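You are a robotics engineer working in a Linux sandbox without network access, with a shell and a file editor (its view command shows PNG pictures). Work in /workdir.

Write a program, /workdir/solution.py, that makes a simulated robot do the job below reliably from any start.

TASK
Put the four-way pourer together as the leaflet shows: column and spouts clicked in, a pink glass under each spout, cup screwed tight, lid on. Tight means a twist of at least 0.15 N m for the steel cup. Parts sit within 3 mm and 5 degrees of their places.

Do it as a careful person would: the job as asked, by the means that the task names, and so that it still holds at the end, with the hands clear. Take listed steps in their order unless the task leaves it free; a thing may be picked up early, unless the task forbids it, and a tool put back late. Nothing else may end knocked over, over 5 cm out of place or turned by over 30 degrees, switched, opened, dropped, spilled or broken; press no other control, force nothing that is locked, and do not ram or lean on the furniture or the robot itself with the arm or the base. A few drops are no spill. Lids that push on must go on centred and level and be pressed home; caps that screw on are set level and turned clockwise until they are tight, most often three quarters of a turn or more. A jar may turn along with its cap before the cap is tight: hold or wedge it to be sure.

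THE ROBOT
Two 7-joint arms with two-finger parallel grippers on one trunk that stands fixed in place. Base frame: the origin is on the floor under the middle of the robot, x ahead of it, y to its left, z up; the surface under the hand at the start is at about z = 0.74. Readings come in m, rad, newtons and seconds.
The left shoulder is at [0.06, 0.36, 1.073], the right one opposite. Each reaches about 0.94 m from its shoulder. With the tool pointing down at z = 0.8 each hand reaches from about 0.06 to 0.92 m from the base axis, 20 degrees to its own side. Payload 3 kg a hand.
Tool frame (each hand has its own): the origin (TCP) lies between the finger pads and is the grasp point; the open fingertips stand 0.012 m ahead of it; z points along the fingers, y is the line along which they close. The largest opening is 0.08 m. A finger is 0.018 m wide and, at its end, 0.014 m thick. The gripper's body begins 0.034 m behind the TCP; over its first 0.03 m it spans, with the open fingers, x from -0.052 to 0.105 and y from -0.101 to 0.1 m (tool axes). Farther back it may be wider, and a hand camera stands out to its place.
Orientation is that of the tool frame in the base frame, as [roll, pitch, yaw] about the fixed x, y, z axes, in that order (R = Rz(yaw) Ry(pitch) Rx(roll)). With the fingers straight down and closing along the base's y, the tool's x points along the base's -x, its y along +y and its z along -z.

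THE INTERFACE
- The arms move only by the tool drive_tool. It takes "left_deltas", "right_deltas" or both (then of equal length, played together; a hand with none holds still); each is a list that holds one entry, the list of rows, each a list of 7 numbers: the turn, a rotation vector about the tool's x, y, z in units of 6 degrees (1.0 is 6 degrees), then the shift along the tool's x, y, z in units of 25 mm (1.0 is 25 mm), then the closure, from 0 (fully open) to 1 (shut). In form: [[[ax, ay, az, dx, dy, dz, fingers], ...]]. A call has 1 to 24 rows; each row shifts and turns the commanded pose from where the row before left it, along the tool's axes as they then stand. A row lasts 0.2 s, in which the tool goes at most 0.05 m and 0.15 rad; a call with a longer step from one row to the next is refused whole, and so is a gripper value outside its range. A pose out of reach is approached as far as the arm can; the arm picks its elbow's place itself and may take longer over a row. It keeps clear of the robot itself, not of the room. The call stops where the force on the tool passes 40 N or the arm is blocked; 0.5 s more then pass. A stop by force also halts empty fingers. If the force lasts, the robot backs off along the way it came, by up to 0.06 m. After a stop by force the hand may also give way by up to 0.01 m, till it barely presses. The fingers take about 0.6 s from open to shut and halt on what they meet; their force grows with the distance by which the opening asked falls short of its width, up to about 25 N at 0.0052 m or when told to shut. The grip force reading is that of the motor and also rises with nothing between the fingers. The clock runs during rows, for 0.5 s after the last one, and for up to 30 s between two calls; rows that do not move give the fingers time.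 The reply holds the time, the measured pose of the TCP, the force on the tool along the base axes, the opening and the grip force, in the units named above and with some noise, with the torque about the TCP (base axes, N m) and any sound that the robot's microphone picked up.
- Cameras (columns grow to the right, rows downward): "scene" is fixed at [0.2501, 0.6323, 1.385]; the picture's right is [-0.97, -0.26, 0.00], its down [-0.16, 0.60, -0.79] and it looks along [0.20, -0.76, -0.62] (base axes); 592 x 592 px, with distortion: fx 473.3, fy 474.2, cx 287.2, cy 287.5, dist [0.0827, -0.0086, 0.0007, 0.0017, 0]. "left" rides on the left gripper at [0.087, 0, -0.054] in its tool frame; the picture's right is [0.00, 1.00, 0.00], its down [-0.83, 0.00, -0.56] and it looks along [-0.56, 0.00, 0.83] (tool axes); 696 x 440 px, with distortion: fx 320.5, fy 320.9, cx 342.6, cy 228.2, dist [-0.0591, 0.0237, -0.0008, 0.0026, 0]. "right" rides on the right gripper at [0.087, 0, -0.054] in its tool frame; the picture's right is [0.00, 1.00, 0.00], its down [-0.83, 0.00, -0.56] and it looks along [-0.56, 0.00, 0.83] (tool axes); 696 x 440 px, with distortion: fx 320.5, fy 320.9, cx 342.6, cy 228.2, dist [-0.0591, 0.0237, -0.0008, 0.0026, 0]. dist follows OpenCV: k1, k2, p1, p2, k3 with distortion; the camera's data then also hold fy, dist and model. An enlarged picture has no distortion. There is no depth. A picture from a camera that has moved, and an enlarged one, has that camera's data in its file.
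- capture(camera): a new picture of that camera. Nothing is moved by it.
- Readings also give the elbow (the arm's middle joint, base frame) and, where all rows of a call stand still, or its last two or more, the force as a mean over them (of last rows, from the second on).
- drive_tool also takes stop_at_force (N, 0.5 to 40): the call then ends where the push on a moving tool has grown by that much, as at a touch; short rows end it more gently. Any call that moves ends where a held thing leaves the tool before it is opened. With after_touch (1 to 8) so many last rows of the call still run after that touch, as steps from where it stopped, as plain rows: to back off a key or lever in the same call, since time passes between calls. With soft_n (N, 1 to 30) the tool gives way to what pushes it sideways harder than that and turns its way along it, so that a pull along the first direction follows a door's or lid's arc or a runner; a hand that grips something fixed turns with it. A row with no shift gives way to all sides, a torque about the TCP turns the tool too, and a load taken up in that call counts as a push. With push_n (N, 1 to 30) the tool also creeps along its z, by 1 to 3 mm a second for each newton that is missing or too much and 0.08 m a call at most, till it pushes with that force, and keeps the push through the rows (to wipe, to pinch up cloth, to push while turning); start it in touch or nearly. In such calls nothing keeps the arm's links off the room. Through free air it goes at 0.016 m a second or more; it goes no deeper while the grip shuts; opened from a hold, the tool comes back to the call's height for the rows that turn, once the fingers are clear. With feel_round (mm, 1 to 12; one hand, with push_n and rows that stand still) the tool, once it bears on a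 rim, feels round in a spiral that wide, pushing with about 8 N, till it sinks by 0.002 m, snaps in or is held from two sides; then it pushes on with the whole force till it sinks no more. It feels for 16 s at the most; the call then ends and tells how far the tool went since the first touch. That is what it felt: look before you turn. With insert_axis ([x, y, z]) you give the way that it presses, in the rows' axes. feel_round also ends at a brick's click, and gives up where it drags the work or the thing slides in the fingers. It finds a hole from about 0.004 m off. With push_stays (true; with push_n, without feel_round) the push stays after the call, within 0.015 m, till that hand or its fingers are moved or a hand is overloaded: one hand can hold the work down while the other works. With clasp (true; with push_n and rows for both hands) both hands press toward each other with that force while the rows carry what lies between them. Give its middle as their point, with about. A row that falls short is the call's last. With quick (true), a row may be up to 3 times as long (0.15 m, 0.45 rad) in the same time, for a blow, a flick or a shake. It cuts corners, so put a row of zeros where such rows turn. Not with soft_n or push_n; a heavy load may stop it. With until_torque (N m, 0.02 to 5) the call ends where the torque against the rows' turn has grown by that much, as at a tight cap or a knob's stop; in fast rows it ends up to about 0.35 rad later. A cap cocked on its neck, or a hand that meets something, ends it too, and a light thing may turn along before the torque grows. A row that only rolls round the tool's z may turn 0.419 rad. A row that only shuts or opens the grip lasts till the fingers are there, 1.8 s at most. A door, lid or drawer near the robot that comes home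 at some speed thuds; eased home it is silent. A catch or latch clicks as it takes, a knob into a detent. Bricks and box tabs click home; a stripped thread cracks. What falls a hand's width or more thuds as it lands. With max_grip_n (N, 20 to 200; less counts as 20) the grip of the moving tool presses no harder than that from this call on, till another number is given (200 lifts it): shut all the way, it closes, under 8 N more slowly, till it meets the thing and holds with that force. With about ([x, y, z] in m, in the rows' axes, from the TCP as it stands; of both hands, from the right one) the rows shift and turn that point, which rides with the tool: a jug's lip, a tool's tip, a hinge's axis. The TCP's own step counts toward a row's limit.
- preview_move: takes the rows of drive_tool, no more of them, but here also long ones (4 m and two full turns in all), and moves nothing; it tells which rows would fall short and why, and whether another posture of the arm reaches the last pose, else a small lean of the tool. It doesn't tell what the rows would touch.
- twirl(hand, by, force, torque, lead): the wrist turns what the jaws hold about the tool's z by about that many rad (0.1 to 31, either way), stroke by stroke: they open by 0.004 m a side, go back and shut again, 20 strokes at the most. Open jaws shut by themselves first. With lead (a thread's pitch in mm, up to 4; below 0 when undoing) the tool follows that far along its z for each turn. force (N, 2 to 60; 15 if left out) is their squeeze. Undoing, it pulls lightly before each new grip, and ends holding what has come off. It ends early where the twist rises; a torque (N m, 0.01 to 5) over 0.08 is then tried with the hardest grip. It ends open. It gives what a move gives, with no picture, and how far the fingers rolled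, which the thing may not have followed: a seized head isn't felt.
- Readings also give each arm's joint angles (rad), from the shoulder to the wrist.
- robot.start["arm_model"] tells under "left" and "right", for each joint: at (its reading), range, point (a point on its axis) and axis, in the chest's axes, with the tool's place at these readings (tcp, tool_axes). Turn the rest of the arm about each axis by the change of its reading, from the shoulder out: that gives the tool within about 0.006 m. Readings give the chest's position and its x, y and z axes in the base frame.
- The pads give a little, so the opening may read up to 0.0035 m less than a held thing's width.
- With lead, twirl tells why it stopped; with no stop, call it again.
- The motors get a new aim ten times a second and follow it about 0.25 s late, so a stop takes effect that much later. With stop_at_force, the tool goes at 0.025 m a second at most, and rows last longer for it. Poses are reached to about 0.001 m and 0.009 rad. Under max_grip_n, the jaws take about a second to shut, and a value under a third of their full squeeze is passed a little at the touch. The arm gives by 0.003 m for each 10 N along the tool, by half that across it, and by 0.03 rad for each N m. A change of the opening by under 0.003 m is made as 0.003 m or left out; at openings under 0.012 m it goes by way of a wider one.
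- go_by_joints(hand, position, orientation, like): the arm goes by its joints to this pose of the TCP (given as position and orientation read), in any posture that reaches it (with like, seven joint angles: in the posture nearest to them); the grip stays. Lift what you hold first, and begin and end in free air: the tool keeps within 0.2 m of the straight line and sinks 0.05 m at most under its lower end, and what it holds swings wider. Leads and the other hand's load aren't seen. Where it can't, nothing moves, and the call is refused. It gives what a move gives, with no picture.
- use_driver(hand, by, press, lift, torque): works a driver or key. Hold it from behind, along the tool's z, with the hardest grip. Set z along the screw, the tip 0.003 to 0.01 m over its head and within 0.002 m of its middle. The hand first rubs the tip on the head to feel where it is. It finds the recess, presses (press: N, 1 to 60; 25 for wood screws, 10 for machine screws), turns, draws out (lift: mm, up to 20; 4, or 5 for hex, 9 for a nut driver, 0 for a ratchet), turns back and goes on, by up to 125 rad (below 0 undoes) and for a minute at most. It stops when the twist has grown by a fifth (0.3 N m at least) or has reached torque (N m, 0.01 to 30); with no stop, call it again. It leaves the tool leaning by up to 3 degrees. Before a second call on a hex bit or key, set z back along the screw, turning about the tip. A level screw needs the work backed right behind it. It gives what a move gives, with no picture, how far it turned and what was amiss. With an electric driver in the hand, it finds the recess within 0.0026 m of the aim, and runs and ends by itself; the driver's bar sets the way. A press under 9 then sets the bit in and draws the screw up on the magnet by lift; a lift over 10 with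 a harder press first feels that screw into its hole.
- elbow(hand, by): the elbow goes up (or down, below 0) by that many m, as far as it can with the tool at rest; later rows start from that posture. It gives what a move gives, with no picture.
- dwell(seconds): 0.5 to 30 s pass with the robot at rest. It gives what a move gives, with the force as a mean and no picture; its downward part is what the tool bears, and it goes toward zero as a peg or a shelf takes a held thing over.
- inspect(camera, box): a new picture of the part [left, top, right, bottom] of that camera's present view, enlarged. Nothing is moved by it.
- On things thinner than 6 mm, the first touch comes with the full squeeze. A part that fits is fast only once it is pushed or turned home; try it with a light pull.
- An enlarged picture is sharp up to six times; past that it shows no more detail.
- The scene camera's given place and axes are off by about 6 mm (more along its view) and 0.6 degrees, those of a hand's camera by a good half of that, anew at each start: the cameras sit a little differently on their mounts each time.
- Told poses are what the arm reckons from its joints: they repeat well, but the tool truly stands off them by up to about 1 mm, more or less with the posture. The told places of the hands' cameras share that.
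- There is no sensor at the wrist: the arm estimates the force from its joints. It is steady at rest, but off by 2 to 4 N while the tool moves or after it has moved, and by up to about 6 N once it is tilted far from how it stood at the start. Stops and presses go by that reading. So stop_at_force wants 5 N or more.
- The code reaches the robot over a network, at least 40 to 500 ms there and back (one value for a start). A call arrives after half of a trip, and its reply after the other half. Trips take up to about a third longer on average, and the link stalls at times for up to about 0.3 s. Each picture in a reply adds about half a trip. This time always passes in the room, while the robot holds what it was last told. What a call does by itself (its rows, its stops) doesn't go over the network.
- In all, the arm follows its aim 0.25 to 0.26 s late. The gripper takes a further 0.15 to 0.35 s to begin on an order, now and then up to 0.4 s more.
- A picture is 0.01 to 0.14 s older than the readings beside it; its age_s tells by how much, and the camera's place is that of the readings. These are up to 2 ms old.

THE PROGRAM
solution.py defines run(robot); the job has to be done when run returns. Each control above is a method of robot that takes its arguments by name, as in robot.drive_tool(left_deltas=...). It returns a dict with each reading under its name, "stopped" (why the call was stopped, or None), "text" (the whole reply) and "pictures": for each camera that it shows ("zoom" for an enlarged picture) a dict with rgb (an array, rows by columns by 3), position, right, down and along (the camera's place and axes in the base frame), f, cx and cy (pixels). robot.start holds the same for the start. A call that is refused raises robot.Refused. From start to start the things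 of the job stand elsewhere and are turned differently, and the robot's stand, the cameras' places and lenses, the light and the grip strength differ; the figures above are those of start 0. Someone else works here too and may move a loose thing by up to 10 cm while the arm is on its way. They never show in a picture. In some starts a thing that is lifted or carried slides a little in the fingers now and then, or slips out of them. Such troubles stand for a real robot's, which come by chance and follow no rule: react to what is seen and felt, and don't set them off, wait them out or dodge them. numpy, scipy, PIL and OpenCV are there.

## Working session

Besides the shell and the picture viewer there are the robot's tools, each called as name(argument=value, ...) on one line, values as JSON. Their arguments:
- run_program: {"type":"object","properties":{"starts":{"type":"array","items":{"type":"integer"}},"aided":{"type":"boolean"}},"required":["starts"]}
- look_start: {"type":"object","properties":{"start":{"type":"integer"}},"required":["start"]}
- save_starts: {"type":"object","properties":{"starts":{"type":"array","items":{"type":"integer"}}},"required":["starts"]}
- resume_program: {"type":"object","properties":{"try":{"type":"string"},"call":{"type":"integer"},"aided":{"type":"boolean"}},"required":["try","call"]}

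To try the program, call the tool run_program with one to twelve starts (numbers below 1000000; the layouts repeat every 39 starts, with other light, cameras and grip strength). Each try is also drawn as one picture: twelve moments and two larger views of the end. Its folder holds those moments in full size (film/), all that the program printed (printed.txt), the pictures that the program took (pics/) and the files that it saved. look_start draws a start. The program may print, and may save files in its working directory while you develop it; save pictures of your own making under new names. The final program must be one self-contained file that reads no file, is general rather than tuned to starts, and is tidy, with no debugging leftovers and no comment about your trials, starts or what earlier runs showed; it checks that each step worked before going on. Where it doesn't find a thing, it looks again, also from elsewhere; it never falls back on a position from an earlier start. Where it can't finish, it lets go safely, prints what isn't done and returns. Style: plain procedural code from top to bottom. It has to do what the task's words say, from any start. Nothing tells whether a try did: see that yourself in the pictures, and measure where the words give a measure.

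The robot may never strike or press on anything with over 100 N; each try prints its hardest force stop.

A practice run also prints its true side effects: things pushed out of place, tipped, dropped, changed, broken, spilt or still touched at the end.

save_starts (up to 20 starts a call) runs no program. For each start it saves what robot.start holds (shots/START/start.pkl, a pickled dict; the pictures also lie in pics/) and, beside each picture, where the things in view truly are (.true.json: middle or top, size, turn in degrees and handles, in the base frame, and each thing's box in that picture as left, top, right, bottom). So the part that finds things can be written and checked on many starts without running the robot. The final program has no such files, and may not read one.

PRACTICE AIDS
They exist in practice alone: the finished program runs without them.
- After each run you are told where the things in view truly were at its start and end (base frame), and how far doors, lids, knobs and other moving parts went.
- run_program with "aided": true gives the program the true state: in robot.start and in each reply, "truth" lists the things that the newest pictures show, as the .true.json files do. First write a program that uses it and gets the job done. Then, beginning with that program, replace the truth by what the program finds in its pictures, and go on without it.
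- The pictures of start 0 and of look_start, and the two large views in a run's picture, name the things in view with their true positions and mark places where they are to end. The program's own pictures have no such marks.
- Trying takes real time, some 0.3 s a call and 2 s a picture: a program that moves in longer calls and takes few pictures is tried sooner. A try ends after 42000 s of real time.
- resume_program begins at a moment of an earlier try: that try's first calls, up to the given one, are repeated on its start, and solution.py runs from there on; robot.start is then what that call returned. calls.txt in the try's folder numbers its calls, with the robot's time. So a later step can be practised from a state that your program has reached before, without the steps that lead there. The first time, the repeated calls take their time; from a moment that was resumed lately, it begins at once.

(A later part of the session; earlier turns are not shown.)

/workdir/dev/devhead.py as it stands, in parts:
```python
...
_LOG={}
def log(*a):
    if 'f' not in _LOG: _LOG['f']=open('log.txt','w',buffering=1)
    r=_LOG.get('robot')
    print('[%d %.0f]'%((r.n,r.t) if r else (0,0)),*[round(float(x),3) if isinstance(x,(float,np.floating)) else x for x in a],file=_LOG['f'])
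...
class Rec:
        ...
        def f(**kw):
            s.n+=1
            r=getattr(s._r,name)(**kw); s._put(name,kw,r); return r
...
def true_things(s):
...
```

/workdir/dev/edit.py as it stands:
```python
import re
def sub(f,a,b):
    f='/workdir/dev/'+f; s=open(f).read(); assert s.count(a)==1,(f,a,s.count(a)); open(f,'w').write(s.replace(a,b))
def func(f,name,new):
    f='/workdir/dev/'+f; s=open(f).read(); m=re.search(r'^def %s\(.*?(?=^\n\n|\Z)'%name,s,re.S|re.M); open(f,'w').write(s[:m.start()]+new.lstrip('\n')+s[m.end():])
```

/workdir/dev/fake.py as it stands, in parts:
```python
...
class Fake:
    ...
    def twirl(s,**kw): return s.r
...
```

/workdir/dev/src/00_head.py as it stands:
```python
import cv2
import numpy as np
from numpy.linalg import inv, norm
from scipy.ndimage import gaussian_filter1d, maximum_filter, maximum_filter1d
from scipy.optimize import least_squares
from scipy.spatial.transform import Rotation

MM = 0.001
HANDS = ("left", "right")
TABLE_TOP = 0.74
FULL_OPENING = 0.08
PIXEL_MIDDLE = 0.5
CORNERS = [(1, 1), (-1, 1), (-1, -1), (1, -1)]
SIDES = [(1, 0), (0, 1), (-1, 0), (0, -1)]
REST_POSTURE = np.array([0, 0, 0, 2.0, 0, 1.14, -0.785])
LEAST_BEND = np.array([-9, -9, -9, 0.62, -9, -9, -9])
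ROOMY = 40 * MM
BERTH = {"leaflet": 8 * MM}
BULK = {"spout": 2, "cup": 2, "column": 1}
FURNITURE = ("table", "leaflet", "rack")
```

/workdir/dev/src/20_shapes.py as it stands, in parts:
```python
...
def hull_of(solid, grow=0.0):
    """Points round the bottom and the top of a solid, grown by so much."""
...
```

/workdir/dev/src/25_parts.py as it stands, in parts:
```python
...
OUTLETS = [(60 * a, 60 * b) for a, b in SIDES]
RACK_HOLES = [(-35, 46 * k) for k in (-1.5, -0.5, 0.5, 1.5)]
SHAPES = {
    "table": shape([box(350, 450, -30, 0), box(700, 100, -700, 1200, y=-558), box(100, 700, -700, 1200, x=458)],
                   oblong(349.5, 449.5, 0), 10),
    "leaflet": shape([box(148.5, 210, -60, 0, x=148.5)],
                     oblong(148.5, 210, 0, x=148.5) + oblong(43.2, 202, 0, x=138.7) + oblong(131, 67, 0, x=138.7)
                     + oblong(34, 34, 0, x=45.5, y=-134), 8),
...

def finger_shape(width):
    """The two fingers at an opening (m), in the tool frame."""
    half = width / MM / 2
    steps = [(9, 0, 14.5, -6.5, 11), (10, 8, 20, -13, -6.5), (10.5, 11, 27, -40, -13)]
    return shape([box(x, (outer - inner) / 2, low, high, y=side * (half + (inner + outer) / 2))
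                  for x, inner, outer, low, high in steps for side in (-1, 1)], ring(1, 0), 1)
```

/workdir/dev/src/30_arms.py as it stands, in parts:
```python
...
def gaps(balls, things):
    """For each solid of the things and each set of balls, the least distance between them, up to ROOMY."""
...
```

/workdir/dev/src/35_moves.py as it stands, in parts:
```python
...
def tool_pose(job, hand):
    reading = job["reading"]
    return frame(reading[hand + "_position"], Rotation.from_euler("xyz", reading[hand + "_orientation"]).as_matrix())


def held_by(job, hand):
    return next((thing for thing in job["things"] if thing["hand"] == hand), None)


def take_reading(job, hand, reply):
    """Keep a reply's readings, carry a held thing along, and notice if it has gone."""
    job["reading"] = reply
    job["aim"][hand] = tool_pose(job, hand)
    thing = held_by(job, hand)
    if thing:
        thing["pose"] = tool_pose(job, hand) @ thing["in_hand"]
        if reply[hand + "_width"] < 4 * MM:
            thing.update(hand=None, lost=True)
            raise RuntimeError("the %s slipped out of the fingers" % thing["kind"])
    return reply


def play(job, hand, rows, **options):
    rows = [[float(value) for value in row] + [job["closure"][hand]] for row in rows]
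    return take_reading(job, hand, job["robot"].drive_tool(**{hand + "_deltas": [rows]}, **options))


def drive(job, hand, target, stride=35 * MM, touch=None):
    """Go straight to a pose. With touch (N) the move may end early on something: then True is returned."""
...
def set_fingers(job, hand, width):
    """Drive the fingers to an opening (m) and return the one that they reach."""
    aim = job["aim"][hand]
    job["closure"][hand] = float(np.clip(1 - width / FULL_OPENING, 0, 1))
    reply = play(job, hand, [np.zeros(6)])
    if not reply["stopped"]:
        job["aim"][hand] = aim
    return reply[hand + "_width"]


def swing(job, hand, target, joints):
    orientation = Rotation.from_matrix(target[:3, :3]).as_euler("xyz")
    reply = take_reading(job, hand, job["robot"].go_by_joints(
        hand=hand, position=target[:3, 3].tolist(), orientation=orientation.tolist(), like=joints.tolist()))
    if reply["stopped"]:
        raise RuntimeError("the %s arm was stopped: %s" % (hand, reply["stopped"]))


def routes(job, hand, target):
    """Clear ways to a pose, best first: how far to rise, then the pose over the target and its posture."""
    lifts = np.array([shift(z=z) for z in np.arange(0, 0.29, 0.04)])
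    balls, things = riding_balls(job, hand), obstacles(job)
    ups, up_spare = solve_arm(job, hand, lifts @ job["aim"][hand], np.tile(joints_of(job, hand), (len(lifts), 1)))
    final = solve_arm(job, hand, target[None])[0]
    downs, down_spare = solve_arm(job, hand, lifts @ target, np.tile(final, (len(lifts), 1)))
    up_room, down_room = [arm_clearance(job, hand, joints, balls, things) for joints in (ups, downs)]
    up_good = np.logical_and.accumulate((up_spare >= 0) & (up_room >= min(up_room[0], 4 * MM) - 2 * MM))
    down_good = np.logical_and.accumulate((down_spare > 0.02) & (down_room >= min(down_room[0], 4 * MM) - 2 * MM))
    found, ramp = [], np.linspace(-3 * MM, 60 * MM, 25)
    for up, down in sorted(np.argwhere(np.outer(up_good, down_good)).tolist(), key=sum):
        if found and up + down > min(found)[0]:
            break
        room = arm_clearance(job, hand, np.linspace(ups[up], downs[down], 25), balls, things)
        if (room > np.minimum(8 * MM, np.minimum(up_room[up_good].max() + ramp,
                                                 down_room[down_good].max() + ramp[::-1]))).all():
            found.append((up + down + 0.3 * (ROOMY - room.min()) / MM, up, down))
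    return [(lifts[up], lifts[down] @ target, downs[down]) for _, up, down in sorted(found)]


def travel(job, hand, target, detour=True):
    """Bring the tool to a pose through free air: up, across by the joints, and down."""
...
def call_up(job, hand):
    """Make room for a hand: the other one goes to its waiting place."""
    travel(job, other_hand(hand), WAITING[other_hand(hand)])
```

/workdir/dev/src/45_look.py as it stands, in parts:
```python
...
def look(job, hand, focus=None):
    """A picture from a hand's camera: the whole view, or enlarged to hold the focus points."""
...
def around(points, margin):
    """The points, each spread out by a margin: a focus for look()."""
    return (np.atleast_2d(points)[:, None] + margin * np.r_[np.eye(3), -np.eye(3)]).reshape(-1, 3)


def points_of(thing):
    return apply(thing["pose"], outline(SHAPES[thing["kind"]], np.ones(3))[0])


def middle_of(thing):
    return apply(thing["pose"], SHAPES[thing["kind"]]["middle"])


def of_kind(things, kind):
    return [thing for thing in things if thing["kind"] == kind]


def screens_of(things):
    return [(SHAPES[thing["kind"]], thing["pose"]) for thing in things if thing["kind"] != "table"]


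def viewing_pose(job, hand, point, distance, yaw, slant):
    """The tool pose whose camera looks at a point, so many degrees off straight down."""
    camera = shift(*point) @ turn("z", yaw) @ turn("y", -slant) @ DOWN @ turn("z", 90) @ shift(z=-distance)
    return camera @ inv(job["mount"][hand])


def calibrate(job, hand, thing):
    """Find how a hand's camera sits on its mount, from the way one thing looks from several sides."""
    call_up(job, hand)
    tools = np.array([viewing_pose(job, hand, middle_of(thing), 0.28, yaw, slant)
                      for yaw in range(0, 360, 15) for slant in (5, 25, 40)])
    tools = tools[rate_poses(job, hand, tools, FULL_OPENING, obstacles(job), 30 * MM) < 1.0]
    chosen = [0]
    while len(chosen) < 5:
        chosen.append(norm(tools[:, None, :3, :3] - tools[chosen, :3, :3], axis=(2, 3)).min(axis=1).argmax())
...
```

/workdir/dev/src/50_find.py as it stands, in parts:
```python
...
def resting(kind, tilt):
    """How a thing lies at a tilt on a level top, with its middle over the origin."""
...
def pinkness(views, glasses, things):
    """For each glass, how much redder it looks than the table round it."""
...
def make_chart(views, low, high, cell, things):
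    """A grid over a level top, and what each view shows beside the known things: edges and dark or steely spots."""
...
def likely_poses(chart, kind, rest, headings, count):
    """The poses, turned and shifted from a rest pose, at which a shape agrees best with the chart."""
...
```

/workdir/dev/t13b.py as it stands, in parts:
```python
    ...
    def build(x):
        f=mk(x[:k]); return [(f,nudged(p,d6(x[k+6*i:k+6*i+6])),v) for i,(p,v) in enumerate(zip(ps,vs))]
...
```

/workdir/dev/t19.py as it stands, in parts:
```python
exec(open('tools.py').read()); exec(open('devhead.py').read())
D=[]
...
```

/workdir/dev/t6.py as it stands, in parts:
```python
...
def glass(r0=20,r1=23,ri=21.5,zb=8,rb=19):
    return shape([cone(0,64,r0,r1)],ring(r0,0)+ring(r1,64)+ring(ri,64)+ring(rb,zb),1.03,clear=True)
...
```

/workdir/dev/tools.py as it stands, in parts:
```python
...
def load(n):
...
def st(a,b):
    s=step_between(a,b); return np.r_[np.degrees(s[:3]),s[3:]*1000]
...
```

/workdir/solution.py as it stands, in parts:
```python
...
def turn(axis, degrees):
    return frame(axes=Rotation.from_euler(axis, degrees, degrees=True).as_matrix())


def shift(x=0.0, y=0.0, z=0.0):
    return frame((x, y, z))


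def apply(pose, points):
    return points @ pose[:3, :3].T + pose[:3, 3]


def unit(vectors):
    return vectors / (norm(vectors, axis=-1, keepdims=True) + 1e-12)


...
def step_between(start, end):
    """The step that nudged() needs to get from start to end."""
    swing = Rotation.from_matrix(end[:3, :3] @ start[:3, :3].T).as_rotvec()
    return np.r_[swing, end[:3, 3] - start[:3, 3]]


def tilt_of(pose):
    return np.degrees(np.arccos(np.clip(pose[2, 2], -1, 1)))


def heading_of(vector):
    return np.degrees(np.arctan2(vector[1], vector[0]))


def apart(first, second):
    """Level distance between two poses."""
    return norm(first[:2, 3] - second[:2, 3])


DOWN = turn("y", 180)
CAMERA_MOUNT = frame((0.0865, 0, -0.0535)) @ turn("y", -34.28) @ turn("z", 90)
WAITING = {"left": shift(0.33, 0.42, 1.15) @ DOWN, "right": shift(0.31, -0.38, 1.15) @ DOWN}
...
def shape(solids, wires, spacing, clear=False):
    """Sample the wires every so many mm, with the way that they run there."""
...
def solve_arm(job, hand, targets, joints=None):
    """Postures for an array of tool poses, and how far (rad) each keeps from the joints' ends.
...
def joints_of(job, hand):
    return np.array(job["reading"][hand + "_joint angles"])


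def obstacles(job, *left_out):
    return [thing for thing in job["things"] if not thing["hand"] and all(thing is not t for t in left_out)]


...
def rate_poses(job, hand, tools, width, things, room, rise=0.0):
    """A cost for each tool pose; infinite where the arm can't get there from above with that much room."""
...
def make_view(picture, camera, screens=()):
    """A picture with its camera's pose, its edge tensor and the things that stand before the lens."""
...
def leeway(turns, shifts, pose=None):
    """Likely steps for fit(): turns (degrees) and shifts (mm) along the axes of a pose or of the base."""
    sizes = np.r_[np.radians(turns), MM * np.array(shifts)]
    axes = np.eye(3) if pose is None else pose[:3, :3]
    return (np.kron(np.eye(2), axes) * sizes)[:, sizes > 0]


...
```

```bash
cd /workdir/dev && cat > src/55_stock.py <<'E'


# ---------------------------------------------------------------- taking stock

OVERVIEW = {"left": [(0.5, 0.2), (0.66, 0.05)], "right": [(0.5, -0.3), (0.68, -0.22)]}
TOUR = [(-0.21, 0.29), (0.05, 0.29), (0.05, 0), (-0.21, 0), (-0.21, -0.27), (0.08, -0.27)]
# The ways that parts come to rest, likeliest first: kind, tilt, and the step of the headings to try (degrees).
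RESTS = [("cross", 0, 2.5), ("lid", 0, 360), ("glass", 0, 360), ("cup", 73, 8), ("cup", 0, 360), ("spout", 91, 15),
         ("cup", 90, 8), ("glass", 87, 8), ("column", 90, 4), ("column", 0, 15), ("spout", 180, 360)]
PINK = 0.018


def new_thing(kind, pose, home=None):
    return {"kind": kind, "pose": pose, "home": home, "hand": None}


def wander(job):
    """A small offset of the viewpoints, another one after each trouble."""
    return 0.06 * np.sign(job["troubles"]) * turn("z", 137 * job["troubles"])[:3, 0]


def search(chart, kind, tilt, headings, count, things):
    """Likely things of a kind in a chart, best first, with their scores; none lies within another."""
    cell, found = chart["cell"], []
    freedom = leeway((0, 0, np.ptp(headings) / len(headings)), (cell / MM, cell / MM, 0))
    for guess, score in likely_poses(chart, kind, resting(kind, tilt), headings, count):
        thing = new_thing(kind, guess)
        if kind in FURNITURE or not overlaps(thing, things + found):
            thing["pose"], share = fit(SHAPES[kind], guess, chart["views"], freedom, 5 * (cell - MM),
                                       screens_of(things), cell - 1.3 * MM)
            found.append(dict(thing, score=score + share))
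    log("search", kind, tilt, [round(100 * thing["score"]) for thing in found])
    return sorted(found, key=lambda thing: -thing["score"])


def overlaps(thing, things):
    return gaps(np.r_[core_of(thing), 4 * MM][None], [t for t in things if t["kind"] != "table"]).min() < 0


def survey(job):
    """Find the table, the leaflet, the rack and the foot, and calibrate the cameras on the last two."""
    views = []
    for hand, spots in OVERVIEW.items():
        call_up(job, hand)
        for spot in spots:
            travel(job, hand, viewing_pose(job, hand, np.r_[spot, TABLE_TOP] + wander(job) / 2, 0.5, 0, 15))
            views.append(look(job, hand))
    chart = make_chart(views, (0.1, -0.75, TABLE_TOP), (1.3, 0.5), 4 * MM, [])
    things = []
    for kind, tilt, headings in [("table", 0, np.arange(-6, 7)), ("leaflet", -60, np.arange(-36, 37, 1.5)),
                                 ("rack", 0, np.arange(-45, 46, 3)), ("foot", 0, np.arange(0, 90, 3))]:
        found = search(chart, kind, tilt, headings, 3, things)
        if not found or found[0]["score"] < 0.6:
            raise RuntimeError("the %s is not to be seen" % kind)
        things.append(found[0])
    job["things"] = things
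    table, _, rack, foot = things
    calibrate(job, "right", foot)
    calibrate(job, "left", rack)
    table["pose"][2, 3] = (foot["pose"][2, 3] + rack["pose"][2, 3]) / 2
    job["surveyed"] = True


def examine(job, thing):
    """Look closely at a likely thing, settle which way it lies, and tell whether it is there."""
    form, core = SHAPES[thing["kind"]], core_of(thing)
    view = go_and_look(job, core, 0.3, around(core, form["radius"] + 15 * MM))
    spins = range(0, 360, 20) if 20 < tilt_of(thing["pose"]) < 160 else [0]
    fits = [fit(form, shift(*core) @ turn("z", spin) @ shift(*-core) @ thing["pose"], [view],
                leeway((0, 0, 6), (3, 3, 0)), 10 * MM, screens_of(obstacles(job, thing)), 0.3 * MM) for spin in spins]
    log("examine", thing["kind"], core, st(thing["pose"], max(fits, key=lambda found: found[1])[0]), np.sort([f[1] for f in fits])[::-1][:5])
    thing["pose"], share = max(fits, key=lambda found: found[1])
    return share > SEEN


def missing(job, kind):
    return WANTED[kind] - len(of_kind(job["things"], kind))


def find_loose(job, views, kind, tilt, step, top):
    """Add the missing things of a kind that rest at a tilt on a top."""
    things = obstacles(job)
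    corners = apply(top["pose"], hull_of(SHAPES[top["kind"]]["solids"][0]))
    low = np.r_[corners.min(axis=0)[:2] - 10 * MM, corners[:, 2].max()]
    chart = make_chart(views, low, corners.max(axis=0), 2 * MM, things if kind in BULK else of_kind(things, "leaflet"))
    found = search(chart, kind, tilt, np.arange(0, 360 if tilt else 90, step), 7 * WANTED[kind], things)
    if kind == "glass":
        found = [glass for glass in found if glass["score"] > 0.75]
        redness = pinkness(views, found, things)
        log("pink", np.sort(redness)[::-1] * 1000)
        for i in np.argsort(-redness):
            if redness[i] > PINK and missing(job, kind) and (tilt == 0 or examine(job, found[i])):
                job["things"].append(found[i])
            elif tilt == 0 and top["kind"] == "table":
                job["things"].append(dict(found[i], kind="spare"))
        return
    for thing in found[:missing(job, kind) + 2]:
        if missing(job, kind) and thing["score"] > 0.5 and examine(job, thing) and not overlaps(thing, obstacles(job)):
            job["things"].append(thing)


def take_stock(job):
    """Look the table over and find the foot and every part that isn't held or built in."""
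    table, _, rack, foot = job["things"][:4]
    views = [go_and_look(job, apply(table["pose"], np.r_[spot, 0]) + wander(job), 0.37) for spot in TOUR]
    job["things"][4:] = [thing for thing in job["things"][4:] if thing["hand"] or thing["home"] == "foot"]
    reach = np.array([0.15, 0.15, 0])
    chart = make_chart(views, foot["pose"][:3, 3] - reach, foot["pose"][:3, 3] + reach, 2 * MM, [])
    for found in search(chart, "foot", 0, heading_of(foot["pose"][:, 0]) + np.arange(-44, 46, 2), 2, [])[:1]:
        log("foot", st(foot["pose"], found["pose"]))
        move_along(job, foot, found["pose"])
    for kind in WANTED:
        for place in rack_places(job, kind) + seats_for(job, kind):
            pose, share = fit(SHAPES[kind], place["pose"], views, leeway((0, 0, 0), (1, 1, 1)), 3 * MM,
                              screens_of(obstacles(job)), 0.7 * MM)
            log("nest", kind, share)
            thing = new_thing(kind, place["pose"], "rack" if place["home"] == "rack" else None)
            if missing(job, kind) and share > 0.3 and examine(job, thing):
                job["things"].append(thing)
    for top in (table, foot, rack):
        for kind, tilt, step in RESTS:
            if missing(job, kind) or (kind, tilt) == ("glass", 0) and top is table:
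                find_loose(job, views, kind, tilt, step, top)
    lacking = [kind for kind in WANTED if missing(job, kind)]
    if lacking:
        raise RuntimeError("not found: " + ", ".join(lacking))
    job["stock_known"] = True
E
cat > src/60_plan.py <<'E'


# ---------------------------------------------------------------- choosing places and grips

# For each part: what it sits on, where (mm), how far above that it first meets it (mm), and how far the grip may lean.
SEATS = {"column": ("foot", [(0, 0, 22.3)], 20, 12),
         "glass": ("foot", [(x, y, 14) for x, y in OUTLETS], 8, 45),
         "cross": ("column", [(0, 0, 88)], 23, 12),
         "cup": ("cross", [(0, 0, 12)], 11, 3),
         "spout": ("cross", [(x, y, -7) for x, y in OUTLETS], 19, 25),
         "lid": ("cup", [(0, 0, 62)], 8, 12)}
RACKED = {"column": [(30, 0, 5.5)], "spout": [(x, y, 6.5) for x, y in RACK_HOLES]}
SPREAD = 12 * MM
CARRY_COST = 3


def next_kind(job):
    """The kind of part that the leaflet asks for next."""
    built = [thing["kind"] for thing in job["things"] if thing["home"] == "foot"]
    return next((kind for kind, count in WANTED.items() if built.count(kind) < count), None)


def places_on(job, kind, base_kind, spots, entry, lean, home):
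    """The places for a kind of part on a base that no such part has yet."""
    base = of_kind(job["things"], base_kind)[0]
    poses = [base["pose"] @ shift(*MM * np.array(spot)) for spot in spots]
    taken = [thing["pose"] for thing in of_kind(job["things"], kind) if thing["home"] == home]
    return [{"pose": pose, "base": base, "entry": entry * MM, "lean": lean, "home": home}
            for pose in poses if all(apart(pose, other) > 10 * MM for other in taken)]


def seats_for(job, kind):
    return places_on(job, kind, *SEATS[kind], "foot") if kind == next_kind(job) else []


def rack_places(job, kind):
    return places_on(job, kind, "rack", RACKED.get(kind, []), 19, 180, "rack")


def table_places(job, thing, tilt):
    """Places to rest a thing at a tilt, on the emptiest spots of the table that the arms reach well."""
    table, kind = job["things"][0], thing["kind"]
    spots = apply(table["pose"], np.mgrid[-0.29:0.1:0.02, -0.39:0.4:0.02, :1].reshape(3, -1).T)
    others = np.vstack([points_of(other)[::4] for other in obstacles(job, table, thing)])
    room = np.minimum(norm(spots[:, None, :2] - others[:, :2], axis=2).min(axis=1), 0.16)
    merit = np.where(room > SHAPES[kind]["radius"] + 15 * MM, room - 0.1 * norm(spots[:, :2] - [0.5, 0], axis=1), -1)
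    headings = range(0, 360, 30) if tilt else [0] if kind in ROUND else [0, 30, 60]
    places = []
    while merit.max() > -1 and len(places) < 6 * len(headings):
        spot = spots[merit.argmax()]
        merit[norm(spots - spot, axis=1) < 0.11] = -1
        places += [{"pose": shift(*spot) @ turn("z", heading) @ resting(kind, tilt), "base": table, "entry": 0,
                    "lean": 180, "home": None} for heading in headings]
    return places


def grips_for(kind):
    """The ways to hold a part: the tool's pose in the part's frame, the width between the fingers, and a cost."""
    grips = []
    for lean in range(-100, 101, 10):
        slant, aside = abs(lean), 6.5 * np.sign(lean) * (abs(lean) >= 30)
        spots = {"column": [(0, 80, 24, 0)], "glass": [(0, 54 - slant / 8, 44.5, 0)], "cup": [(0, 58 - slant / 10, 56, 0)],
                 "cross": [(x, 15.5 + slant / 20, 26, cost) for x, cost in ((28, 0), (-28, 0.5), (44, 2)) if slant <= 30],
                 "spout": [(aside, 35 - slant / 13, 18, 0)] + [(aside, 8, 9, 3)] * (slant >= 80),
                 "lid": [(0, 25.5 + slant / 20, 15.5, 0)] * (slant <= 40)}[kind]
        grips += [{"tool": shift(x * MM, 0, z * MM) @ turn("y", lean) @ DOWN, "width": width * MM,
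                   "cost": cost + slant / 40} for x, z, width, cost in spots]
    if kind == "spout":
        grips += [{"tool": turn("z", roll) @ shift(6.5 * MM, y * MM, 18 * MM) @ turn("y", -90) @ turn("z", side),
                   "width": 36 * MM, "cost": 5 + abs(y) / 4 + abs(roll) / 15}
                  for y in (-3, 0, 3) for side in (-90, 90) for roll in (-10, 0, 10)]
    return grips


def alike(kind, pose):
    """The poses in which a part looks just the same and has its y level."""
    if not 20 < tilt_of(pose) < 160:
        return np.array([pose @ turn("z", angle) for angle in range(0, 360, 15 if kind in ROUND else 90)])
    angle = heading_of(pose[2, :2])
    angle = angle if kind in ROUND else 90 * round(angle / 90)
    return np.array([pose @ turn("z", angle), pose @ turn("z", angle + 180)])


def rate_holds(job, hand, thing, places, grips):
    """For each place and grip: the least cost of holding the thing there, and its pose for that."""
    things, form = obstacles(job, thing), SHAPES[thing["kind"]]
    options = [alike(thing["kind"], place["pose"]) for place in places]
    holds = [(i, j, pose) for i, place in enumerate(places) for j, grip in enumerate(grips)
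             if 180 - tilt_of(grip["tool"]) <= place["lean"] for pose in options[i]]
    costs, poses = np.full((len(places), len(grips)), np.inf), np.zeros((len(places), len(grips), 4, 4))
    for width in {grips[j]["width"] for _, j, _ in holds}:
        some = [hold for hold in holds if grips[hold[1]]["width"] == width]
        tools = np.array([pose @ grips[j]["tool"] for _, j, pose in some])
        middles = np.array([apply(pose, form["middle"]) for _, _, pose in some])
        rated = rate_poses(job, hand, tools, width + SPREAD, things, 0.5 * MM, HOVER) \
            + 3 * out_of_sight(job, hand, shift(z=HOVER / 2) @ tools, middles, things)
        for (i, j, pose), cost in zip(some, rated):
            if cost < costs[i, j]:
                costs[i, j], poses[i, j] = cost, pose
    return costs, poses


def plan_carry(job, thing, goals, stops=()):
    """The first carry of the cheapest way to one of the goals, with new grips at the stops; None if there is none."""
    if not goals:
        return None
    places = [{"pose": thing["pose"], "lean": 180}] + list(goals) + list(stops)
    grips = grips_for(thing["kind"])
    if thing["hand"]:
        grips.append({"tool": inv(thing["in_hand"]), "width": thing["width"], "cost": 0})
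    ways, costs, poses = [], [], []
    for hand in HANDS:
        taking, taken = rate_holds(job, hand, thing, places[:1], grips)
        if thing["hand"]:
            taking[0] = [0 if hand == thing["hand"] and grip is grips[-1] else np.inf for grip in grips]
        useful = np.flatnonzero(np.isfinite(taking[0]) | bool(stops))
        putting, put = rate_holds(job, hand, thing, places[1:], [grips[j] for j in useful])
        ways += [(hand, grips[j]) for j in useful]
        costs.append(np.r_[taking[:, useful], putting] + [(grips[j]["cost"] + CARRY_COST) / 2 for j in useful])
        poses.append(np.r_[taken[:, useful], put])
    costs, poses = np.hstack(costs), np.hstack(poses)
    carries = (costs[:, None] + costs[None]).min(axis=2, initial=np.inf)
    to_go = np.full(len(places), np.inf)
    to_go[1:1 + len(goals)] = 0
    for _ in range(2):
        to_go[1:] = np.minimum(to_go, (carries + to_go).min(axis=1))[1:]
    best = (carries[0] + to_go).argmin()
    if np.isinf(carries[0, best] + to_go[best]):
        return None
    way = (costs[0] + costs[best]).argmin()
    return {"cost": carries[0, best] + to_go[best], "thing": thing, "hand": ways[way][0], "grip": ways[way][1],
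            "from": poses[0, way], "to": dict(places[best], pose=poses[best, way])}


def plan_move(job, thing):
    """The next carry that gets a part to its seat, if that is due, or else stands it ready."""
    kind = thing["kind"]
    resting_places = table_places(job, thing, 91 if kind == "spout" else 0)
    goals = seats_for(job, kind) or rack_places(job, kind) or resting_places
    plan = plan_carry(job, thing, goals)
    if plan and plan["cost"] < 4 * CARRY_COST:
        return plan
    return plan_carry(job, thing, goals, resting_places + (table_places(job, thing, 73) if kind == "cup" else []))


def cheapest(plans):
    return min((plan for plan in plans if plan), key=lambda plan: plan["cost"], default=None)


def choose_carry(job):
    """What to carry next. Lying parts are stood up early, while the pourer is low enough to reach them."""
    due = next_kind(job)
    loose = [thing for thing in job["things"] if thing["kind"] in WANTED and thing["home"] != "foot"]
    held = [thing for thing in loose if thing["hand"]]
    lying = [thing for thing in loose if tilt_of(thing["pose"]) > 20 and due != "column"]
    for group in [held] if held else [lying, of_kind(loose, due)]:
        plan = cheapest(plan_move(job, thing) for thing in group)
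        if plan:
            return plan
    for thing in sorted(loose, key=lambda t: min(apart(t["pose"], other["pose"]) for other in of_kind(loose, due))):
        if not held and thing["kind"] != due and not thing["home"]:
            plan = plan_move(job, thing)
            if plan and apart(plan["from"], plan["to"]["pose"]) > 0.08:
                return plan
    raise RuntimeError("there is no way to carry the %s" % (held[0]["kind"] if held else due))
E
cat > src/70_handle.py <<'E'


# ---------------------------------------------------------------- handling the parts

CLICKS = ("column", "spout")
FIRM_PUSH = 30
TIGHT = 0.22


def pick_up(job, plan):
    thing, hand, grip = plan["thing"], plan["hand"], plan["grip"]
    thing.update(pose=plan["from"], home=None)
    log("PICK", thing["kind"], hand, plan["cost"], "lean", round(180 - tilt_of(grip["tool"])), "tilt", round(180 - tilt_of(thing["pose"] @ grip["tool"])), grip["width"], core_of(thing), "to", plan["to"]["base"]["kind"])
    call_up(job, hand)
    set_fingers(job, hand, FULL_OPENING)
    travel(job, hand, shift(z=HOVER) @ thing["pose"] @ grip["tool"])
    sight(job, thing, [look(job, hand, around(points_of(thing), 15 * MM))], 0)
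    if apart(thing["pose"], plan["from"]) > 5 * MM:
        return
    set_fingers(job, hand, grip["width"] + SPREAD)
    align(job, hand, shift(z=HOVER / 2) @ thing["pose"] @ grip["tool"])
    if drive(job, hand, thing["pose"] @ grip["tool"], touch=8):
        raise RuntimeError("the hand met something on its way down to the %s" % thing["kind"])
    if abs(set_fingers(job, hand, 0) + MM - grip["width"]) > 4 * MM:
        log("width", job["reading"][hand + "_width"])
        raise RuntimeError("the fingers missed the %s" % thing["kind"])
    thing.update(hand=hand, in_hand=inv(tool_pose(job, hand)) @ thing["pose"], width=grip["width"], misses=0)
    thing["in_hand"] = shift(y=inv(grip["tool"])[1, 3] - thing["in_hand"][1, 3]) @ thing["in_hand"]
    drive(job, hand, shift(z=50 * MM) @ job["aim"][hand], stride=12 * MM)
    log("  lifted", job["reading"][hand + "_width"], job["reading"][hand + "_gripper_force"])


def has_slid(job, thing, views):
    """Correct where a thing sits in the fingers, and tell whether that has changed much."""
    tool, before = tool_pose(job, thing["hand"]), thing["in_hand"]
    eye = job["mount"][thing["hand"]][:3, 3] - apply(before, SHAPES[thing["kind"]]["middle"])
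    facing = tool @ turn("y", -np.degrees(np.arctan2(eye[2], eye[0])))
    pose, share = refit(job, thing, views, leeway((0, 1, 0), (0, 0.3, 1), facing), leeway((0, 6, 0), (5, 0.3, 5), tool))
    log("  inhand", st(before, inv(tool) @ pose), share, told(job, thing, pose))
    if share > SEEN:
        thing.update(pose=pose, in_hand=inv(tool) @ pose)
    change = step_between(before, thing["in_hand"])
    return norm(change[3:]) > 4 * MM or norm(change[:3]) > 0.06


def press(job, hand, force, **options):
    """Push straight down, and tell whether something snapped in."""
    reply = play(job, hand, np.zeros((8, 6)), push_n=force, insert_axis=(-tool_pose(job, hand)[2, :3]).tolist(), **options)
    return "snap" in reply.get("heard", "")


def seat(job, thing, goal, place):
    """Lower a held part into its place, feeling for it if need be, and tell whether it got there."""
    hand, kind = thing["hand"], thing["kind"]
    drive(job, hand, shift(z=-2 * MM) @ goal @ inv(thing["in_hand"]), stride=2 * MM, touch=6)
    log("  down", st(goal, thing["pose"]), job["reading"][hand + "_wrist_force"])
    snapped = "snap" in job["reading"].get("heard", "")
    if place["home"] == "foot" and kind in CLICKS + ("lid",):
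        snapped = snapped or press(job, hand, FIRM_PUSH, feel_round=3)
        log("  pressed", st(goal, thing["pose"]), snapped)
        return snapped if kind in CLICKS else thing["pose"][2, 3] < goal[2, 3] + 2.5 * MM
    slack = 8 * MM if (kind, place["home"]) == ("cup", "foot") else 4 * MM
    if thing["pose"][2, 3] > goal[2, 3] + slack and place["home"]:
        press(job, hand, 8, feel_round=4)
        log("  felt", st(goal, thing["pose"]))
    return thing["pose"][2, 3] < goal[2, 3] + slack


def screw_tight(job, hand):
    for _ in range(4):
        reply = take_reading(job, hand, job["robot"].twirl(hand=hand, by=20, force=15, torque=TIGHT, lead=1.25))
        if "torque asked for" in (reply["stopped"] or ""):
            return


def put_down(job, plan):
    thing, hand, place = plan["thing"], plan["hand"], plan["to"]
    base, spot = place["base"], inv(place["base"]["pose"]) @ place["pose"]
    log(" PUT", thing["kind"], base["kind"], plan["cost"], "tilt", round(180 - tilt_of(place["pose"] @ plan["grip"]["tool"])), place["pose"][:3, 3])
    aside = shift(y=45 * MM * (base["kind"] == "column"))
    travel(job, hand, shift(z=place["entry"] + 18 * MM) @ place["pose"] @ inv(thing["in_hand"]) @ aside)
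    focus = np.r_[around(points_of(thing), 5 * MM), around(place["pose"][:3, 3], 25 * MM)]
    views = [look(job, hand), look(job, hand, focus)]
    if has_slid(job, thing, views):
        return
    if place["home"]:
        sight(job, base, views, 1)
    goal = base["pose"] @ spot
    align(job, hand, shift(z=place["entry"] + 4 * MM) @ goal @ inv(thing["in_hand"]))
    if not seat(job, thing, goal, place):
        raise RuntimeError("the %s doesn't go into its place" % thing["kind"])
    if (thing["kind"], place["home"]) == ("cup", "foot"):
        screw_tight(job, hand)
    thing.update(hand=None, pose=goal)
    set_fingers(job, hand, thing["width"] + SPREAD)
    drive(job, hand, shift(z=HOVER) @ job["aim"][hand], stride=20 * MM)
    view = look(job, hand, around(points_of(thing), 15 * MM))
    pose, share = fit(SHAPES[thing["kind"]], goal, [view], leeway((1, 1, 1), (2, 2, 0.3)), 6 * MM, screens_of(obstacles(job, thing)))
    log("  after", st(goal, pose), share, told(job, thing, goal))
    thing["home"] = place["home"]


# ---------------------------------------------------------------- the job

MOST_TROUBLES = 8
MOST_CARRIES = 60


def back_off(job):
    """After a trouble: empty fingers open, and both hands rise clear."""
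    for hand in HANDS:
        if not held_by(job, hand):
            set_fingers(job, hand, job["reading"][hand + "_width"] + SPREAD)
        if tool_pose(job, hand)[2, 3] < TABLE_TOP + 0.24:
            drive(job, hand, shift(z=HOVER) @ tool_pose(job, hand), touch=15)


def run(robot):
    job = {"robot": robot, "reading": robot.start, "things": [], "troubles": 0, "surveyed": False, "stock_known": False,
           "closure": dict.fromkeys(HANDS, 0.0), "mount": dict.fromkeys(HANDS, CAMERA_MOUNT),
           "optics": {hand: make_view(robot.start["pictures"][hand], None) for hand in HANDS}}
    job["aim"] = {hand: tool_pose(job, hand) for hand in HANDS}
    job["waiting"] = {hand: solve_arm(job, hand, WAITING[hand][None])[0] for hand in HANDS}
    for _ in range(2 * MOST_CARRIES):
        if not next_kind(job) or job["troubles"] > MOST_TROUBLES:
            break
        log(checkpoint(job))
        try:
            if not job["stock_known"]:
                back_off(job)
                if not job["surveyed"]:
                    survey(job)
                take_stock(job)
            plan = choose_carry(job)
            if plan["thing"]["hand"]:
                put_down(job, plan)
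            else:
                pick_up(job, plan)
        except (RuntimeError, robot.Refused) as trouble:
            print("Trouble:", trouble)
            log("TROUBLE", trouble)
            job.update(troubles=job["troubles"] + 1, stock_known=False)
    for hand in HANDS:
        call_up(job, hand)
    print("The pourer is complete." if not next_kind(job) else "Not done: the %s and all after it." % next_kind(job))
E
python - <<'E'
from edit import *
sub('src/00_head.py','FURNITURE =','''WANTED = {"column": 1, "glass": 4, "cross": 1, "cup": 1, "spout": 4, "lid": 1}
ROUND = ("glass", "cup", "spout", "lid")
HOVER = 60 * MM
SEEN = 0.33
FURNITURE =''')
sub('src/25_parts.py','''

def finger_shape''','''SHAPES["spare"] = SHAPES["glass"]


def finger_shape''')
sub('src/35_moves.py','''            thing.update(hand=None, lost=True)
''','''            job["things"] = [other for other in job["things"] if other is not thing]
''')
sub('src/35_moves.py','''def routes(''','''def align(job, hand, target):
    """Go to a pose near by. By the joints the arm gets there more exactly than by rows."""
    joints, spare = solve_arm(job, hand, target[None], joints_of(job, hand)[None])
    if spare[0] < 0:
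        raise RuntimeError("the %s arm can't reach its aim" % hand)
    swing(job, hand, target, joints[0])


def routes(''')
sub('src/35_moves.py','''    aim = job["aim"][hand]
    job["closure"][hand] = float(np.clip(1 - width / FULL_OPENING, 0, 1))
    reply = play(job, hand, [np.zeros(6)])
    if not reply["stopped"]:
        job["aim"][hand] = aim
    return reply[hand + "_width"]
''','''    aim, closure = job["aim"][hand], float(np.clip(1 - width / FULL_OPENING, 0, 1))
    if closure != job["closure"][hand]:
        job["closure"][hand] = closure
        if not play(job, hand, [np.zeros(6)])["stopped"]:
            job["aim"][hand] = aim
    return job["reading"][hand + "_width"]
''')
sub('src/45_look.py','''def of_kind(''','''def core_of(thing):
    """The middle of a thing's bulkiest solid."""
    solid = SHAPES[thing["kind"]]["solids"][BULK.get(thing["kind"], 0)]
    return apply(thing["pose"], (solid["low"] + solid["high"]) / 2)


def of_kind(''')
sub('src/45_look.py','''def calibrate(''','''def out_of_sight(job, hand, tools, points, things):
    """For each tool pose, whether one of the things stands between its camera and the point."""
    eyes = (tools @ job["mount"][hand])[:, :3, 3]
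    beads = (points + [0, 0, 6 * MM] + unit(eyes - points) * np.geomspace(0.008, 0.16, 16)[:, None, None]).swapaxes(0, 1)
    opaque = [thing for thing in things if not SHAPES[thing["kind"]]["clear"]]
    return gaps(np.dstack([beads, np.zeros(beads.shape[:2])]), opaque).min(axis=0) < 2 * MM


def go_and_look(job, point, distance, focus=None):
    """A picture of a point from above, by the hand that gets there best."""
    things, slants, choices = obstacles(job), np.repeat([0, 12, 24, 36], 12), []
    for hand in HANDS:
        tools = np.array([viewing_pose(job, hand, point, distance, 30 * i, slant) for i, slant in enumerate(slants)])
        costs = rate_poses(job, hand, tools, FULL_OPENING, things, 30 * MM) + slants / 30 \\
            + 2 * out_of_sight(job, hand, tools, point, things) + 2 * bool(held_by(job, hand)) \\
            + abs(point[1] - WAITING[hand][1, 3]) + 0.3 * (apart(job["aim"][hand], WAITING[hand]) < 5 * MM)
        choices.append((costs.min(), hand, tools[costs.argmin()]))
    cost, hand, tool = min(choices)
    if np.isinf(cost):
        raise RuntimeError("no camera gets a view of the spot at %.2f, %.2f" % tuple(point[:2]))
    call_up(job, hand)
    travel(job, hand, tool)
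    return look(job, hand, focus)


def refit(job, thing, views, narrow, wide):
    """Fit a thing close to where it is thought to be, unless it fits clearly better farther off."""
    form, screens = SHAPES[thing["kind"]], screens_of([other for other in job["things"] if other is not thing])
    near = fit(form, thing["pose"], views, narrow, 5 * MM, screens)
    far = fit(form, thing["pose"], views, wide, 20 * MM, screens)
    log("    refit", thing["kind"], st(thing["pose"], near[0]), near[1], st(thing["pose"], far[0]), far[1])
    return far if far[1] > near[1] + 0.1 else near


def move_along(job, thing, pose):
    """Give a thing a new pose; what forms one piece with it goes along."""
    change, piece = pose @ inv(thing["pose"]), thing["home"] or thing["kind"]
    for other in job["things"]:
        if other is thing or piece in ("foot", "rack") and piece in (other["home"], other["kind"]):
            other["pose"] = change @ other["pose"]


def sight(job, thing, views, rise):
    """Correct a resting thing's pose from close views; its height may be off by rise (mm)."""
    spin = 3 if tilt_of(thing["pose"]) > 20 else 1.5 if thing["kind"] in ("foot", "rack", "cross") else 0
    pose, share = refit(job, thing, views, leeway((0, 0, spin), (2, 2, rise)), leeway((0, 0, 3 * spin), (8, 8, rise)))
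    log("  seen", thing["kind"], st(thing["pose"], pose), share, told(job, thing, pose))
    if share < SEEN:
        raise RuntimeError("the %s isn't where it was" % thing["kind"])
    move_along(job, thing, pose)


def calibrate(''')
E
cat >> devhead.py <<'E'
NAMES={'foot':'pourer foot','cross':'red cross piece','glass':'pink shot glass','lid':'red lid','column':'square column','spout':'spout','cup':'steel cup'}
def told(job,thing,pose):
    m=apply(pose,SHAPES[thing['kind']]['middle']); c=[t for t in job['robot'].truth or [] if t['name']==NAMES.get(thing['kind'])]
    if not c: return ''
    t=min(c,key=lambda t:norm(t['centre']-m)); return 'ERR %s tilt %d/%d'%(np.round((m-t['centre'])*1000,1),round(tilt_of(pose)),t['tilt'])
def checkpoint(job):
    r=job['robot']
    if RESUME and not _LOG.get('resumed'):
        _LOG['resumed']=1; f=open('/workdir/runs/%s/jobs.pkl'%RESUME[0],'rb')
        while True:
            n,j=pickle.load(f)
            if n==RESUME[1]: break
        for k in ('arm_model',): r.start.setdefault(k,j['start'][k])
        j.pop('start'); job.update(j); job['reading']=r.start
        for v in job['optics'].values(): v['rgb']=np.zeros((440,696,3))
    if 'j' not in _LOG: _LOG['j']=open('jobs.pkl','wb')
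    j={k:v for k,v in job.items() if k not in('robot','optics')}; j['start']={'arm_model':r.start['arm_model'],'chest axes':r.start['chest axes'],'chest position':r.start['chest position']}
    j['optics']={h:{k:x for k,x in v.items() if k not in('rgb','tensor')} for h,v in job['optics'].items()}
    pickle.dump((r.n,j),_LOG['j']); _LOG['j'].flush(); return '--- cpu %.0f'%time.process_time()
RESUME=None
E
cat > devtail.py <<'E'
_run=run
def run(robot):
    if RESUME: robot.start['pictures']=pickle.load(open('/workdir/shots/0/start.pkl','rb'))['pictures']; robot.start.setdefault('arm_model',pickle.load(open('/workdir/runs/%s/jobs.pkl'%RESUME[0],'rb'))[1]['start']['arm_model'])
    _run(Rec(robot))
E
cat > build.sh <<'E'
#!/bin/bash
# build.sh            -> development build with logging ; build.sh RUN CALL -> resume build ; build.sh final -> clean build
cd /workdir/dev
if [ "$1" = final ]; then cat src/*.py | grep -v '^\s*log(' > ../solution.py
else (cat src/*.py devhead.py; [ -n "$1" ] && echo "RESUME=('$1',$2)"; cat devtail.py) > ../solution.py; fi
python -m py_compile ../solution.py && wc -l ../solution.py
E
chmod +x build.sh
cat > t20.py <<'E'
# planning on true layouts with a kinematic fake
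exec(open('tools.py').read()); exec(open('devhead.py').read())
from fake import Fake
import sys,traceback
def fake_stock(job):
    if job['troubles']: raise SystemError(job['troubles'])
    job['stock_known']=True
def fake_survey(job):
    T=true_things(S); rng=np.random.default_rng(SEED*100+S)
    T=sorted(T,key=lambda t:(['table','leaflet','rack','foot']+list(WANTED)).index(t['kind']))
    T=[new_thing(t['kind'],t['pose']) for t in T]
    for t in T:
        if t['kind']=='column' or t['kind']=='spout' and tilt_of(t['pose'])<20: t['home']='rack'
        elif t['kind'] in('spout','cup'):
            m=middle_of(t); best=None
            for k in range(30):
                p=shift(m[0],m[1],.74)@turn('z',rng.uniform(0,360))@resting(t['kind'],tilt_of(t['pose']))
                pts=np.vstack([apply(p,hull_of(s)) for s in SHAPES[t['kind']]['solids']]); g=gaps(np.c_[pts,np.zeros(len(pts))],[o for o in T[1:] if o is not t and o['kind']!='leaflet']).min()
                if best is None or g>best[0]: best=(g,p)
                if g>0: break
            t['pose']=best[1]
    for i in range(4):
        for j in range(3): T.append(new_thing('spare',T[0]['pose']@shift(.13+.06*j,-.39+.06*i)))
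    for k in WANTED: WANTED[k]=len(of_kind(T,k))
    job['things']=T; job['surveyed']=True
survey=fake_survey; take_stock=fake_stock
fit=lambda form,guess,*a,**k:(guess,.9); look=lambda *a:None; press=lambda *a,**k:True; screw_tight=lambda *a:None
_pick=pick_up
def pick_up(job,plan):
    job['robot'].grab=plan['grip']['width']-.001; OUT.append('%s%s>%s%d%s'%(plan['thing']['kind'][:2],plan['hand'][0].upper(),plan['to']['base']['kind'][:2],plan['cost'],{36:'E',9:'S'}.get(round(plan['grip']['width']*1000),''))); _pick(job,plan)
SEED=int(sys.argv[1])
for S in eval(sys.argv[2]):
    os.makedirs(f'/tmp/f{SEED}/start{S}',exist_ok=True); os.chdir(f'/tmp/f{SEED}/start{S}'); _LOG.clear(); OUT=[]; t0=time.time(); F=Fake(S,globals())
    import io,contextlib; b=io.StringIO()
    try:
        with contextlib.redirect_stdout(b): run(F)
    except SystemError: pass
    print(S,'%.0fs'%(time.time()-t0),F.n,len(OUT),' '.join(o for o in OUT if len(sys.argv)>3 or not re.match(r'(gl.>fo|co.>fo|sp.>cr|cu.>cr|li.>cu)\d$',o)),b.getvalue().replace('The pourer is complete.','').strip(),flush=True)
E
python t20.py 0 "[3,0,7]" v
```

```text
3 257s 315 21 coR>fo3 cuR>ta6 glL>fo4 spL>ta25 spL>ra15 spL>ta25 spL>ra15 spL>ta30 spL>ra15 glR>fo4 glL>fo4 spL>ta27 spL>ra16 glR>fo5 crL>co6 cuR>cr3 spR>cr9 spR>cr9 spR>cr9 spL>cr9 liL>cu5 
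0 307s 270 18 coR>fo3 cuR>ta7 glL>fo4 spL>ta28S spR>ra15 spL>ta25 spL>ra15 spL>ta29S spR>ra15 glR>fo4 glL>fo4 glR>fo5 crL>co6 cuR>cr3 spR>cr8 spR>cr9 spR>cr9 liR>ta4 Trouble: there is no way to carry the spout
Still running in the background as job /tmp/bash_jobs.1000/516f33a4f811 (pid 3549).
```

```bash
cd /workdir/dev && cat /tmp/bash_jobs.1000/516f33a4f811/stdout | tail -2; kill -- -$(cat /tmp/bash_jobs.1000/516f33a4f811/pid) 2>/dev/null; grep -E "PICK|PUT|cpu" /tmp/f0/start3/log.txt | cut -c1-130 | head -40; export OMP_NUM_THREADS=1; cat > /tmp/prof.py <<'E'
import cProfile,pstats,sys,signal
sys.argv=['t20.py','0','[3]']
def stop(*a): raise KeyboardInterrupt
signal.signal(signal.SIGALRM,stop); signal.alarm(50)
p=cProfile.Profile()
try: p.run(open('t20.py').read())
except KeyboardInterrupt: pass
pstats.Stats(p).sort_stats('cumtime').print_stats(22)
E
python /tmp/prof.py | cut -c1-150 | tail -26
```

```text
0 307s 270 18 coR>fo3 cuR>ta7 glL>fo4 spL>ta28S spR>ra15 spL>ta25 spL>ra15 spL>ta29S spR>ra15 glR>fo4 glL>fo4 glR>fo5 crL>co6 cuR>cr3 spR>cr8 spR>cr9 spR>cr9 liR>ta4 Trouble: there is no way to carry the spout
7 215s 312 21 coR>fo3 cuR>ta5 spL>ra15 spL>ta26 spR>ra15 spR>ta26 spL>ra16 spL>ta27 spR>ra16 glR>fo4 glL>fo4 glR>fo4 glR>fo5 crL>co7 cuR>ta7 cuR>cr3 spR>cr9 spR>cr9 spL>cr9 spR>cr9 liR>cu5 
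[0 0] --- cpu 1
[0 0] PICK column right 3.485 lean 0 tilt 0 0.024 [0.44 0.14 0.8 ] to foot
[0 0] --- cpu 1
[0 0]  PUT column foot 3.279 tilt 0 [ 0.51 -0.15  0.76]
[0 0] --- cpu 2
[0 0] PICK cup right 6.759 lean 60 tilt 13 0.056 [ 0.66 -0.31  0.77] to table
[0 0] --- cpu 43
[0 0]  PUT cup table 3.6 tilt 60 [ 0.5  -0.4   0.74]
[0 0] --- cpu 43
[0 0] PICK glass left 4.319 lean 20 tilt 20 0.044 [ 0.38 -0.33  0.77] to foot
[0 0] --- cpu 91
[0 0]  PUT glass foot 3.494 tilt 20 [ 0.51 -0.09  0.75]
[0 0] --- cpu 92
[0 0] PICK spout left 25.517 lean 90 tilt 1 0.018 [ 0.64 -0.01  0.75] to table
[0 0] --- cpu 129
[0 0]  PUT spout table 20.77 tilt 1 [ 0.36 -0.3   0.75]
[0 0] --- cpu 138
[0 0] PICK spout left 15.079 lean 30 tilt 61 0.018 [ 0.33 -0.3   0.75] to rack
[0 0] --- cpu 173
[0 0]  PUT spout rack 11.256 tilt 30 [0.38 0.07 0.75]
[0 0] --- cpu 173
[0 0] PICK spout left 25.78 lean 90 tilt 1 0.018 [ 0.57 -0.    0.75] to table
[0 0] --- cpu 199
[0 0]  PUT spout table 20.997 tilt 1 [ 0.36 -0.3   0.75]
[0 0] --- cpu 207
[0 0] PICK spout left 15.402 lean 30 tilt 61 0.018 [ 0.33 -0.3   0.75] to rack
[0 0] --- cpu 232
[0 0]  PUT spout rack 11.36 tilt 30 [0.38 0.21 0.75]
[0 0] --- cpu 232
[0 0] PICK spout left 30.243 lean 50 tilt 41 0.018 [0.34 0.26 0.75] to table
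[0 0] --- cpu 247
[0 0]  PUT spout table 22.954 tilt 41 [ 0.36 -0.3   0.75]
[0 0] --- cpu 255
[0 0] PICK spout left 15.679 lean 30 tilt 61 0.018 [ 0.33 -0.3   0.75] to rack
[0 0] --- cpu 270
[0 0]  PUT spout rack 11.855 tilt 30 [0.38 0.16 0.75]
[0 0] --- cpu 271
[0 0] PICK glass right 4.475 lean 10 tilt 10 0.044 [ 0.56 -0.3   0.77] to foot
[0 0] --- cpu 283
[0 0]  PUT glass foot 3.997 tilt 10 [ 0.57 -0.16  0.75]Traceback (most recent call last):
  File "/tmp/prof.py", line 6, in <module>
    try: p.run(open('t20.py').read())
         ~~~~~^^^^^^^^^^^^^^^^^^^^^^^
    return self.runctx(cmd, dict, dict)
           ~~~~~~~~~~~^^^^^^^^^^^^^^^^^
    exec(cmd, globals, locals)
    ~~~~^^^^^^^^^^^^^^^^^^^^^^
  File "<string>", line 3, in <module>
ModuleNotFoundError: No module named 'fake'
```

```bash
cd /workdir/dev && export OMP_NUM_THREADS=1; PYTHONPATH=. python /tmp/prof.py | cut -c1-130 | tail -24
```

```text
Traceback (most recent call last):
  File "/tmp/prof.py", line 6, in <module>
    try: p.run(open('t20.py').read())
         ~~~~~^^^^^^^^^^^^^^^^^^^^^^^
  File "<string>", line 2, in <module>
  File "<string>", line 3, in <module>
  File "/workdir/dev/src/00_head.py", line 1, in <module>
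    import cv2
ModuleNotFoundError: No module named 'cv2'
```

```bash
cd /workdir/dev && export OMP_NUM_THREADS=1; cp /tmp/prof.py prof.py; python prof.py | cut -c1-130 | tail -24
```

```text
    556/1    0.010    0.000   50.000   50.000 {built-in method builtins.exec}
        1    0.000    0.000   49.240   49.240 /workdir/dev/src/70_handle.py:118(run)
12588/12108    0.002    0.000   47.741    0.004 {built-in method builtins.min}
        5    0.000    0.000   47.737    9.547 /workdir/dev/src/60_plan.py:150(choose_carry)
        6    0.000    0.000   47.737    7.956 /workdir/dev/src/60_plan.py:146(cheapest)
       10    0.000    0.000   47.737    4.774 /workdir/dev/src/60_plan.py:147(<genexpr>)
       15    0.000    0.000   47.737    3.182 /workdir/dev/src/60_plan.py:157(<genexpr>)
       10    0.001    0.000   47.736    4.774 /workdir/dev/src/60_plan.py:135(plan_move)
       16    0.018    0.001   46.951    2.934 /workdir/dev/src/60_plan.py:103(plan_carry)
       64    0.426    0.007   46.905    0.733 /workdir/dev/src/60_plan.py:84(rate_holds)
      152    0.037    0.000   43.395    0.285 /workdir/dev/src/30_arms.py:140(rate_poses)
      722   13.791    0.019   34.983    0.048 /workdir/dev/src/30_arms.py:82(gaps)
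   116739   18.282    0.000   18.282    0.000 {method 'reduce' of 'numpy.ufunc' objects}
      312    1.447    0.005    9.789    0.031 /workdir/dev/src/30_arms.py:20(solve_arm)
     6826    2.759    0.000    5.292    0.001 /workdir/dev/src/30_arms.py:3(arm_chain)
    17700    0.015    0.000    4.539    0.000 {method 'max' of 'numpy.ndarray' objects}
      302    0.294    0.001    3.082    0.010 /workdir/dev/src/30_arms.py:113(arm_clearance)
      151    0.019    0.000    2.310    0.015 /workdir/dev/src/45_look.py:53(out_of_sight)
```

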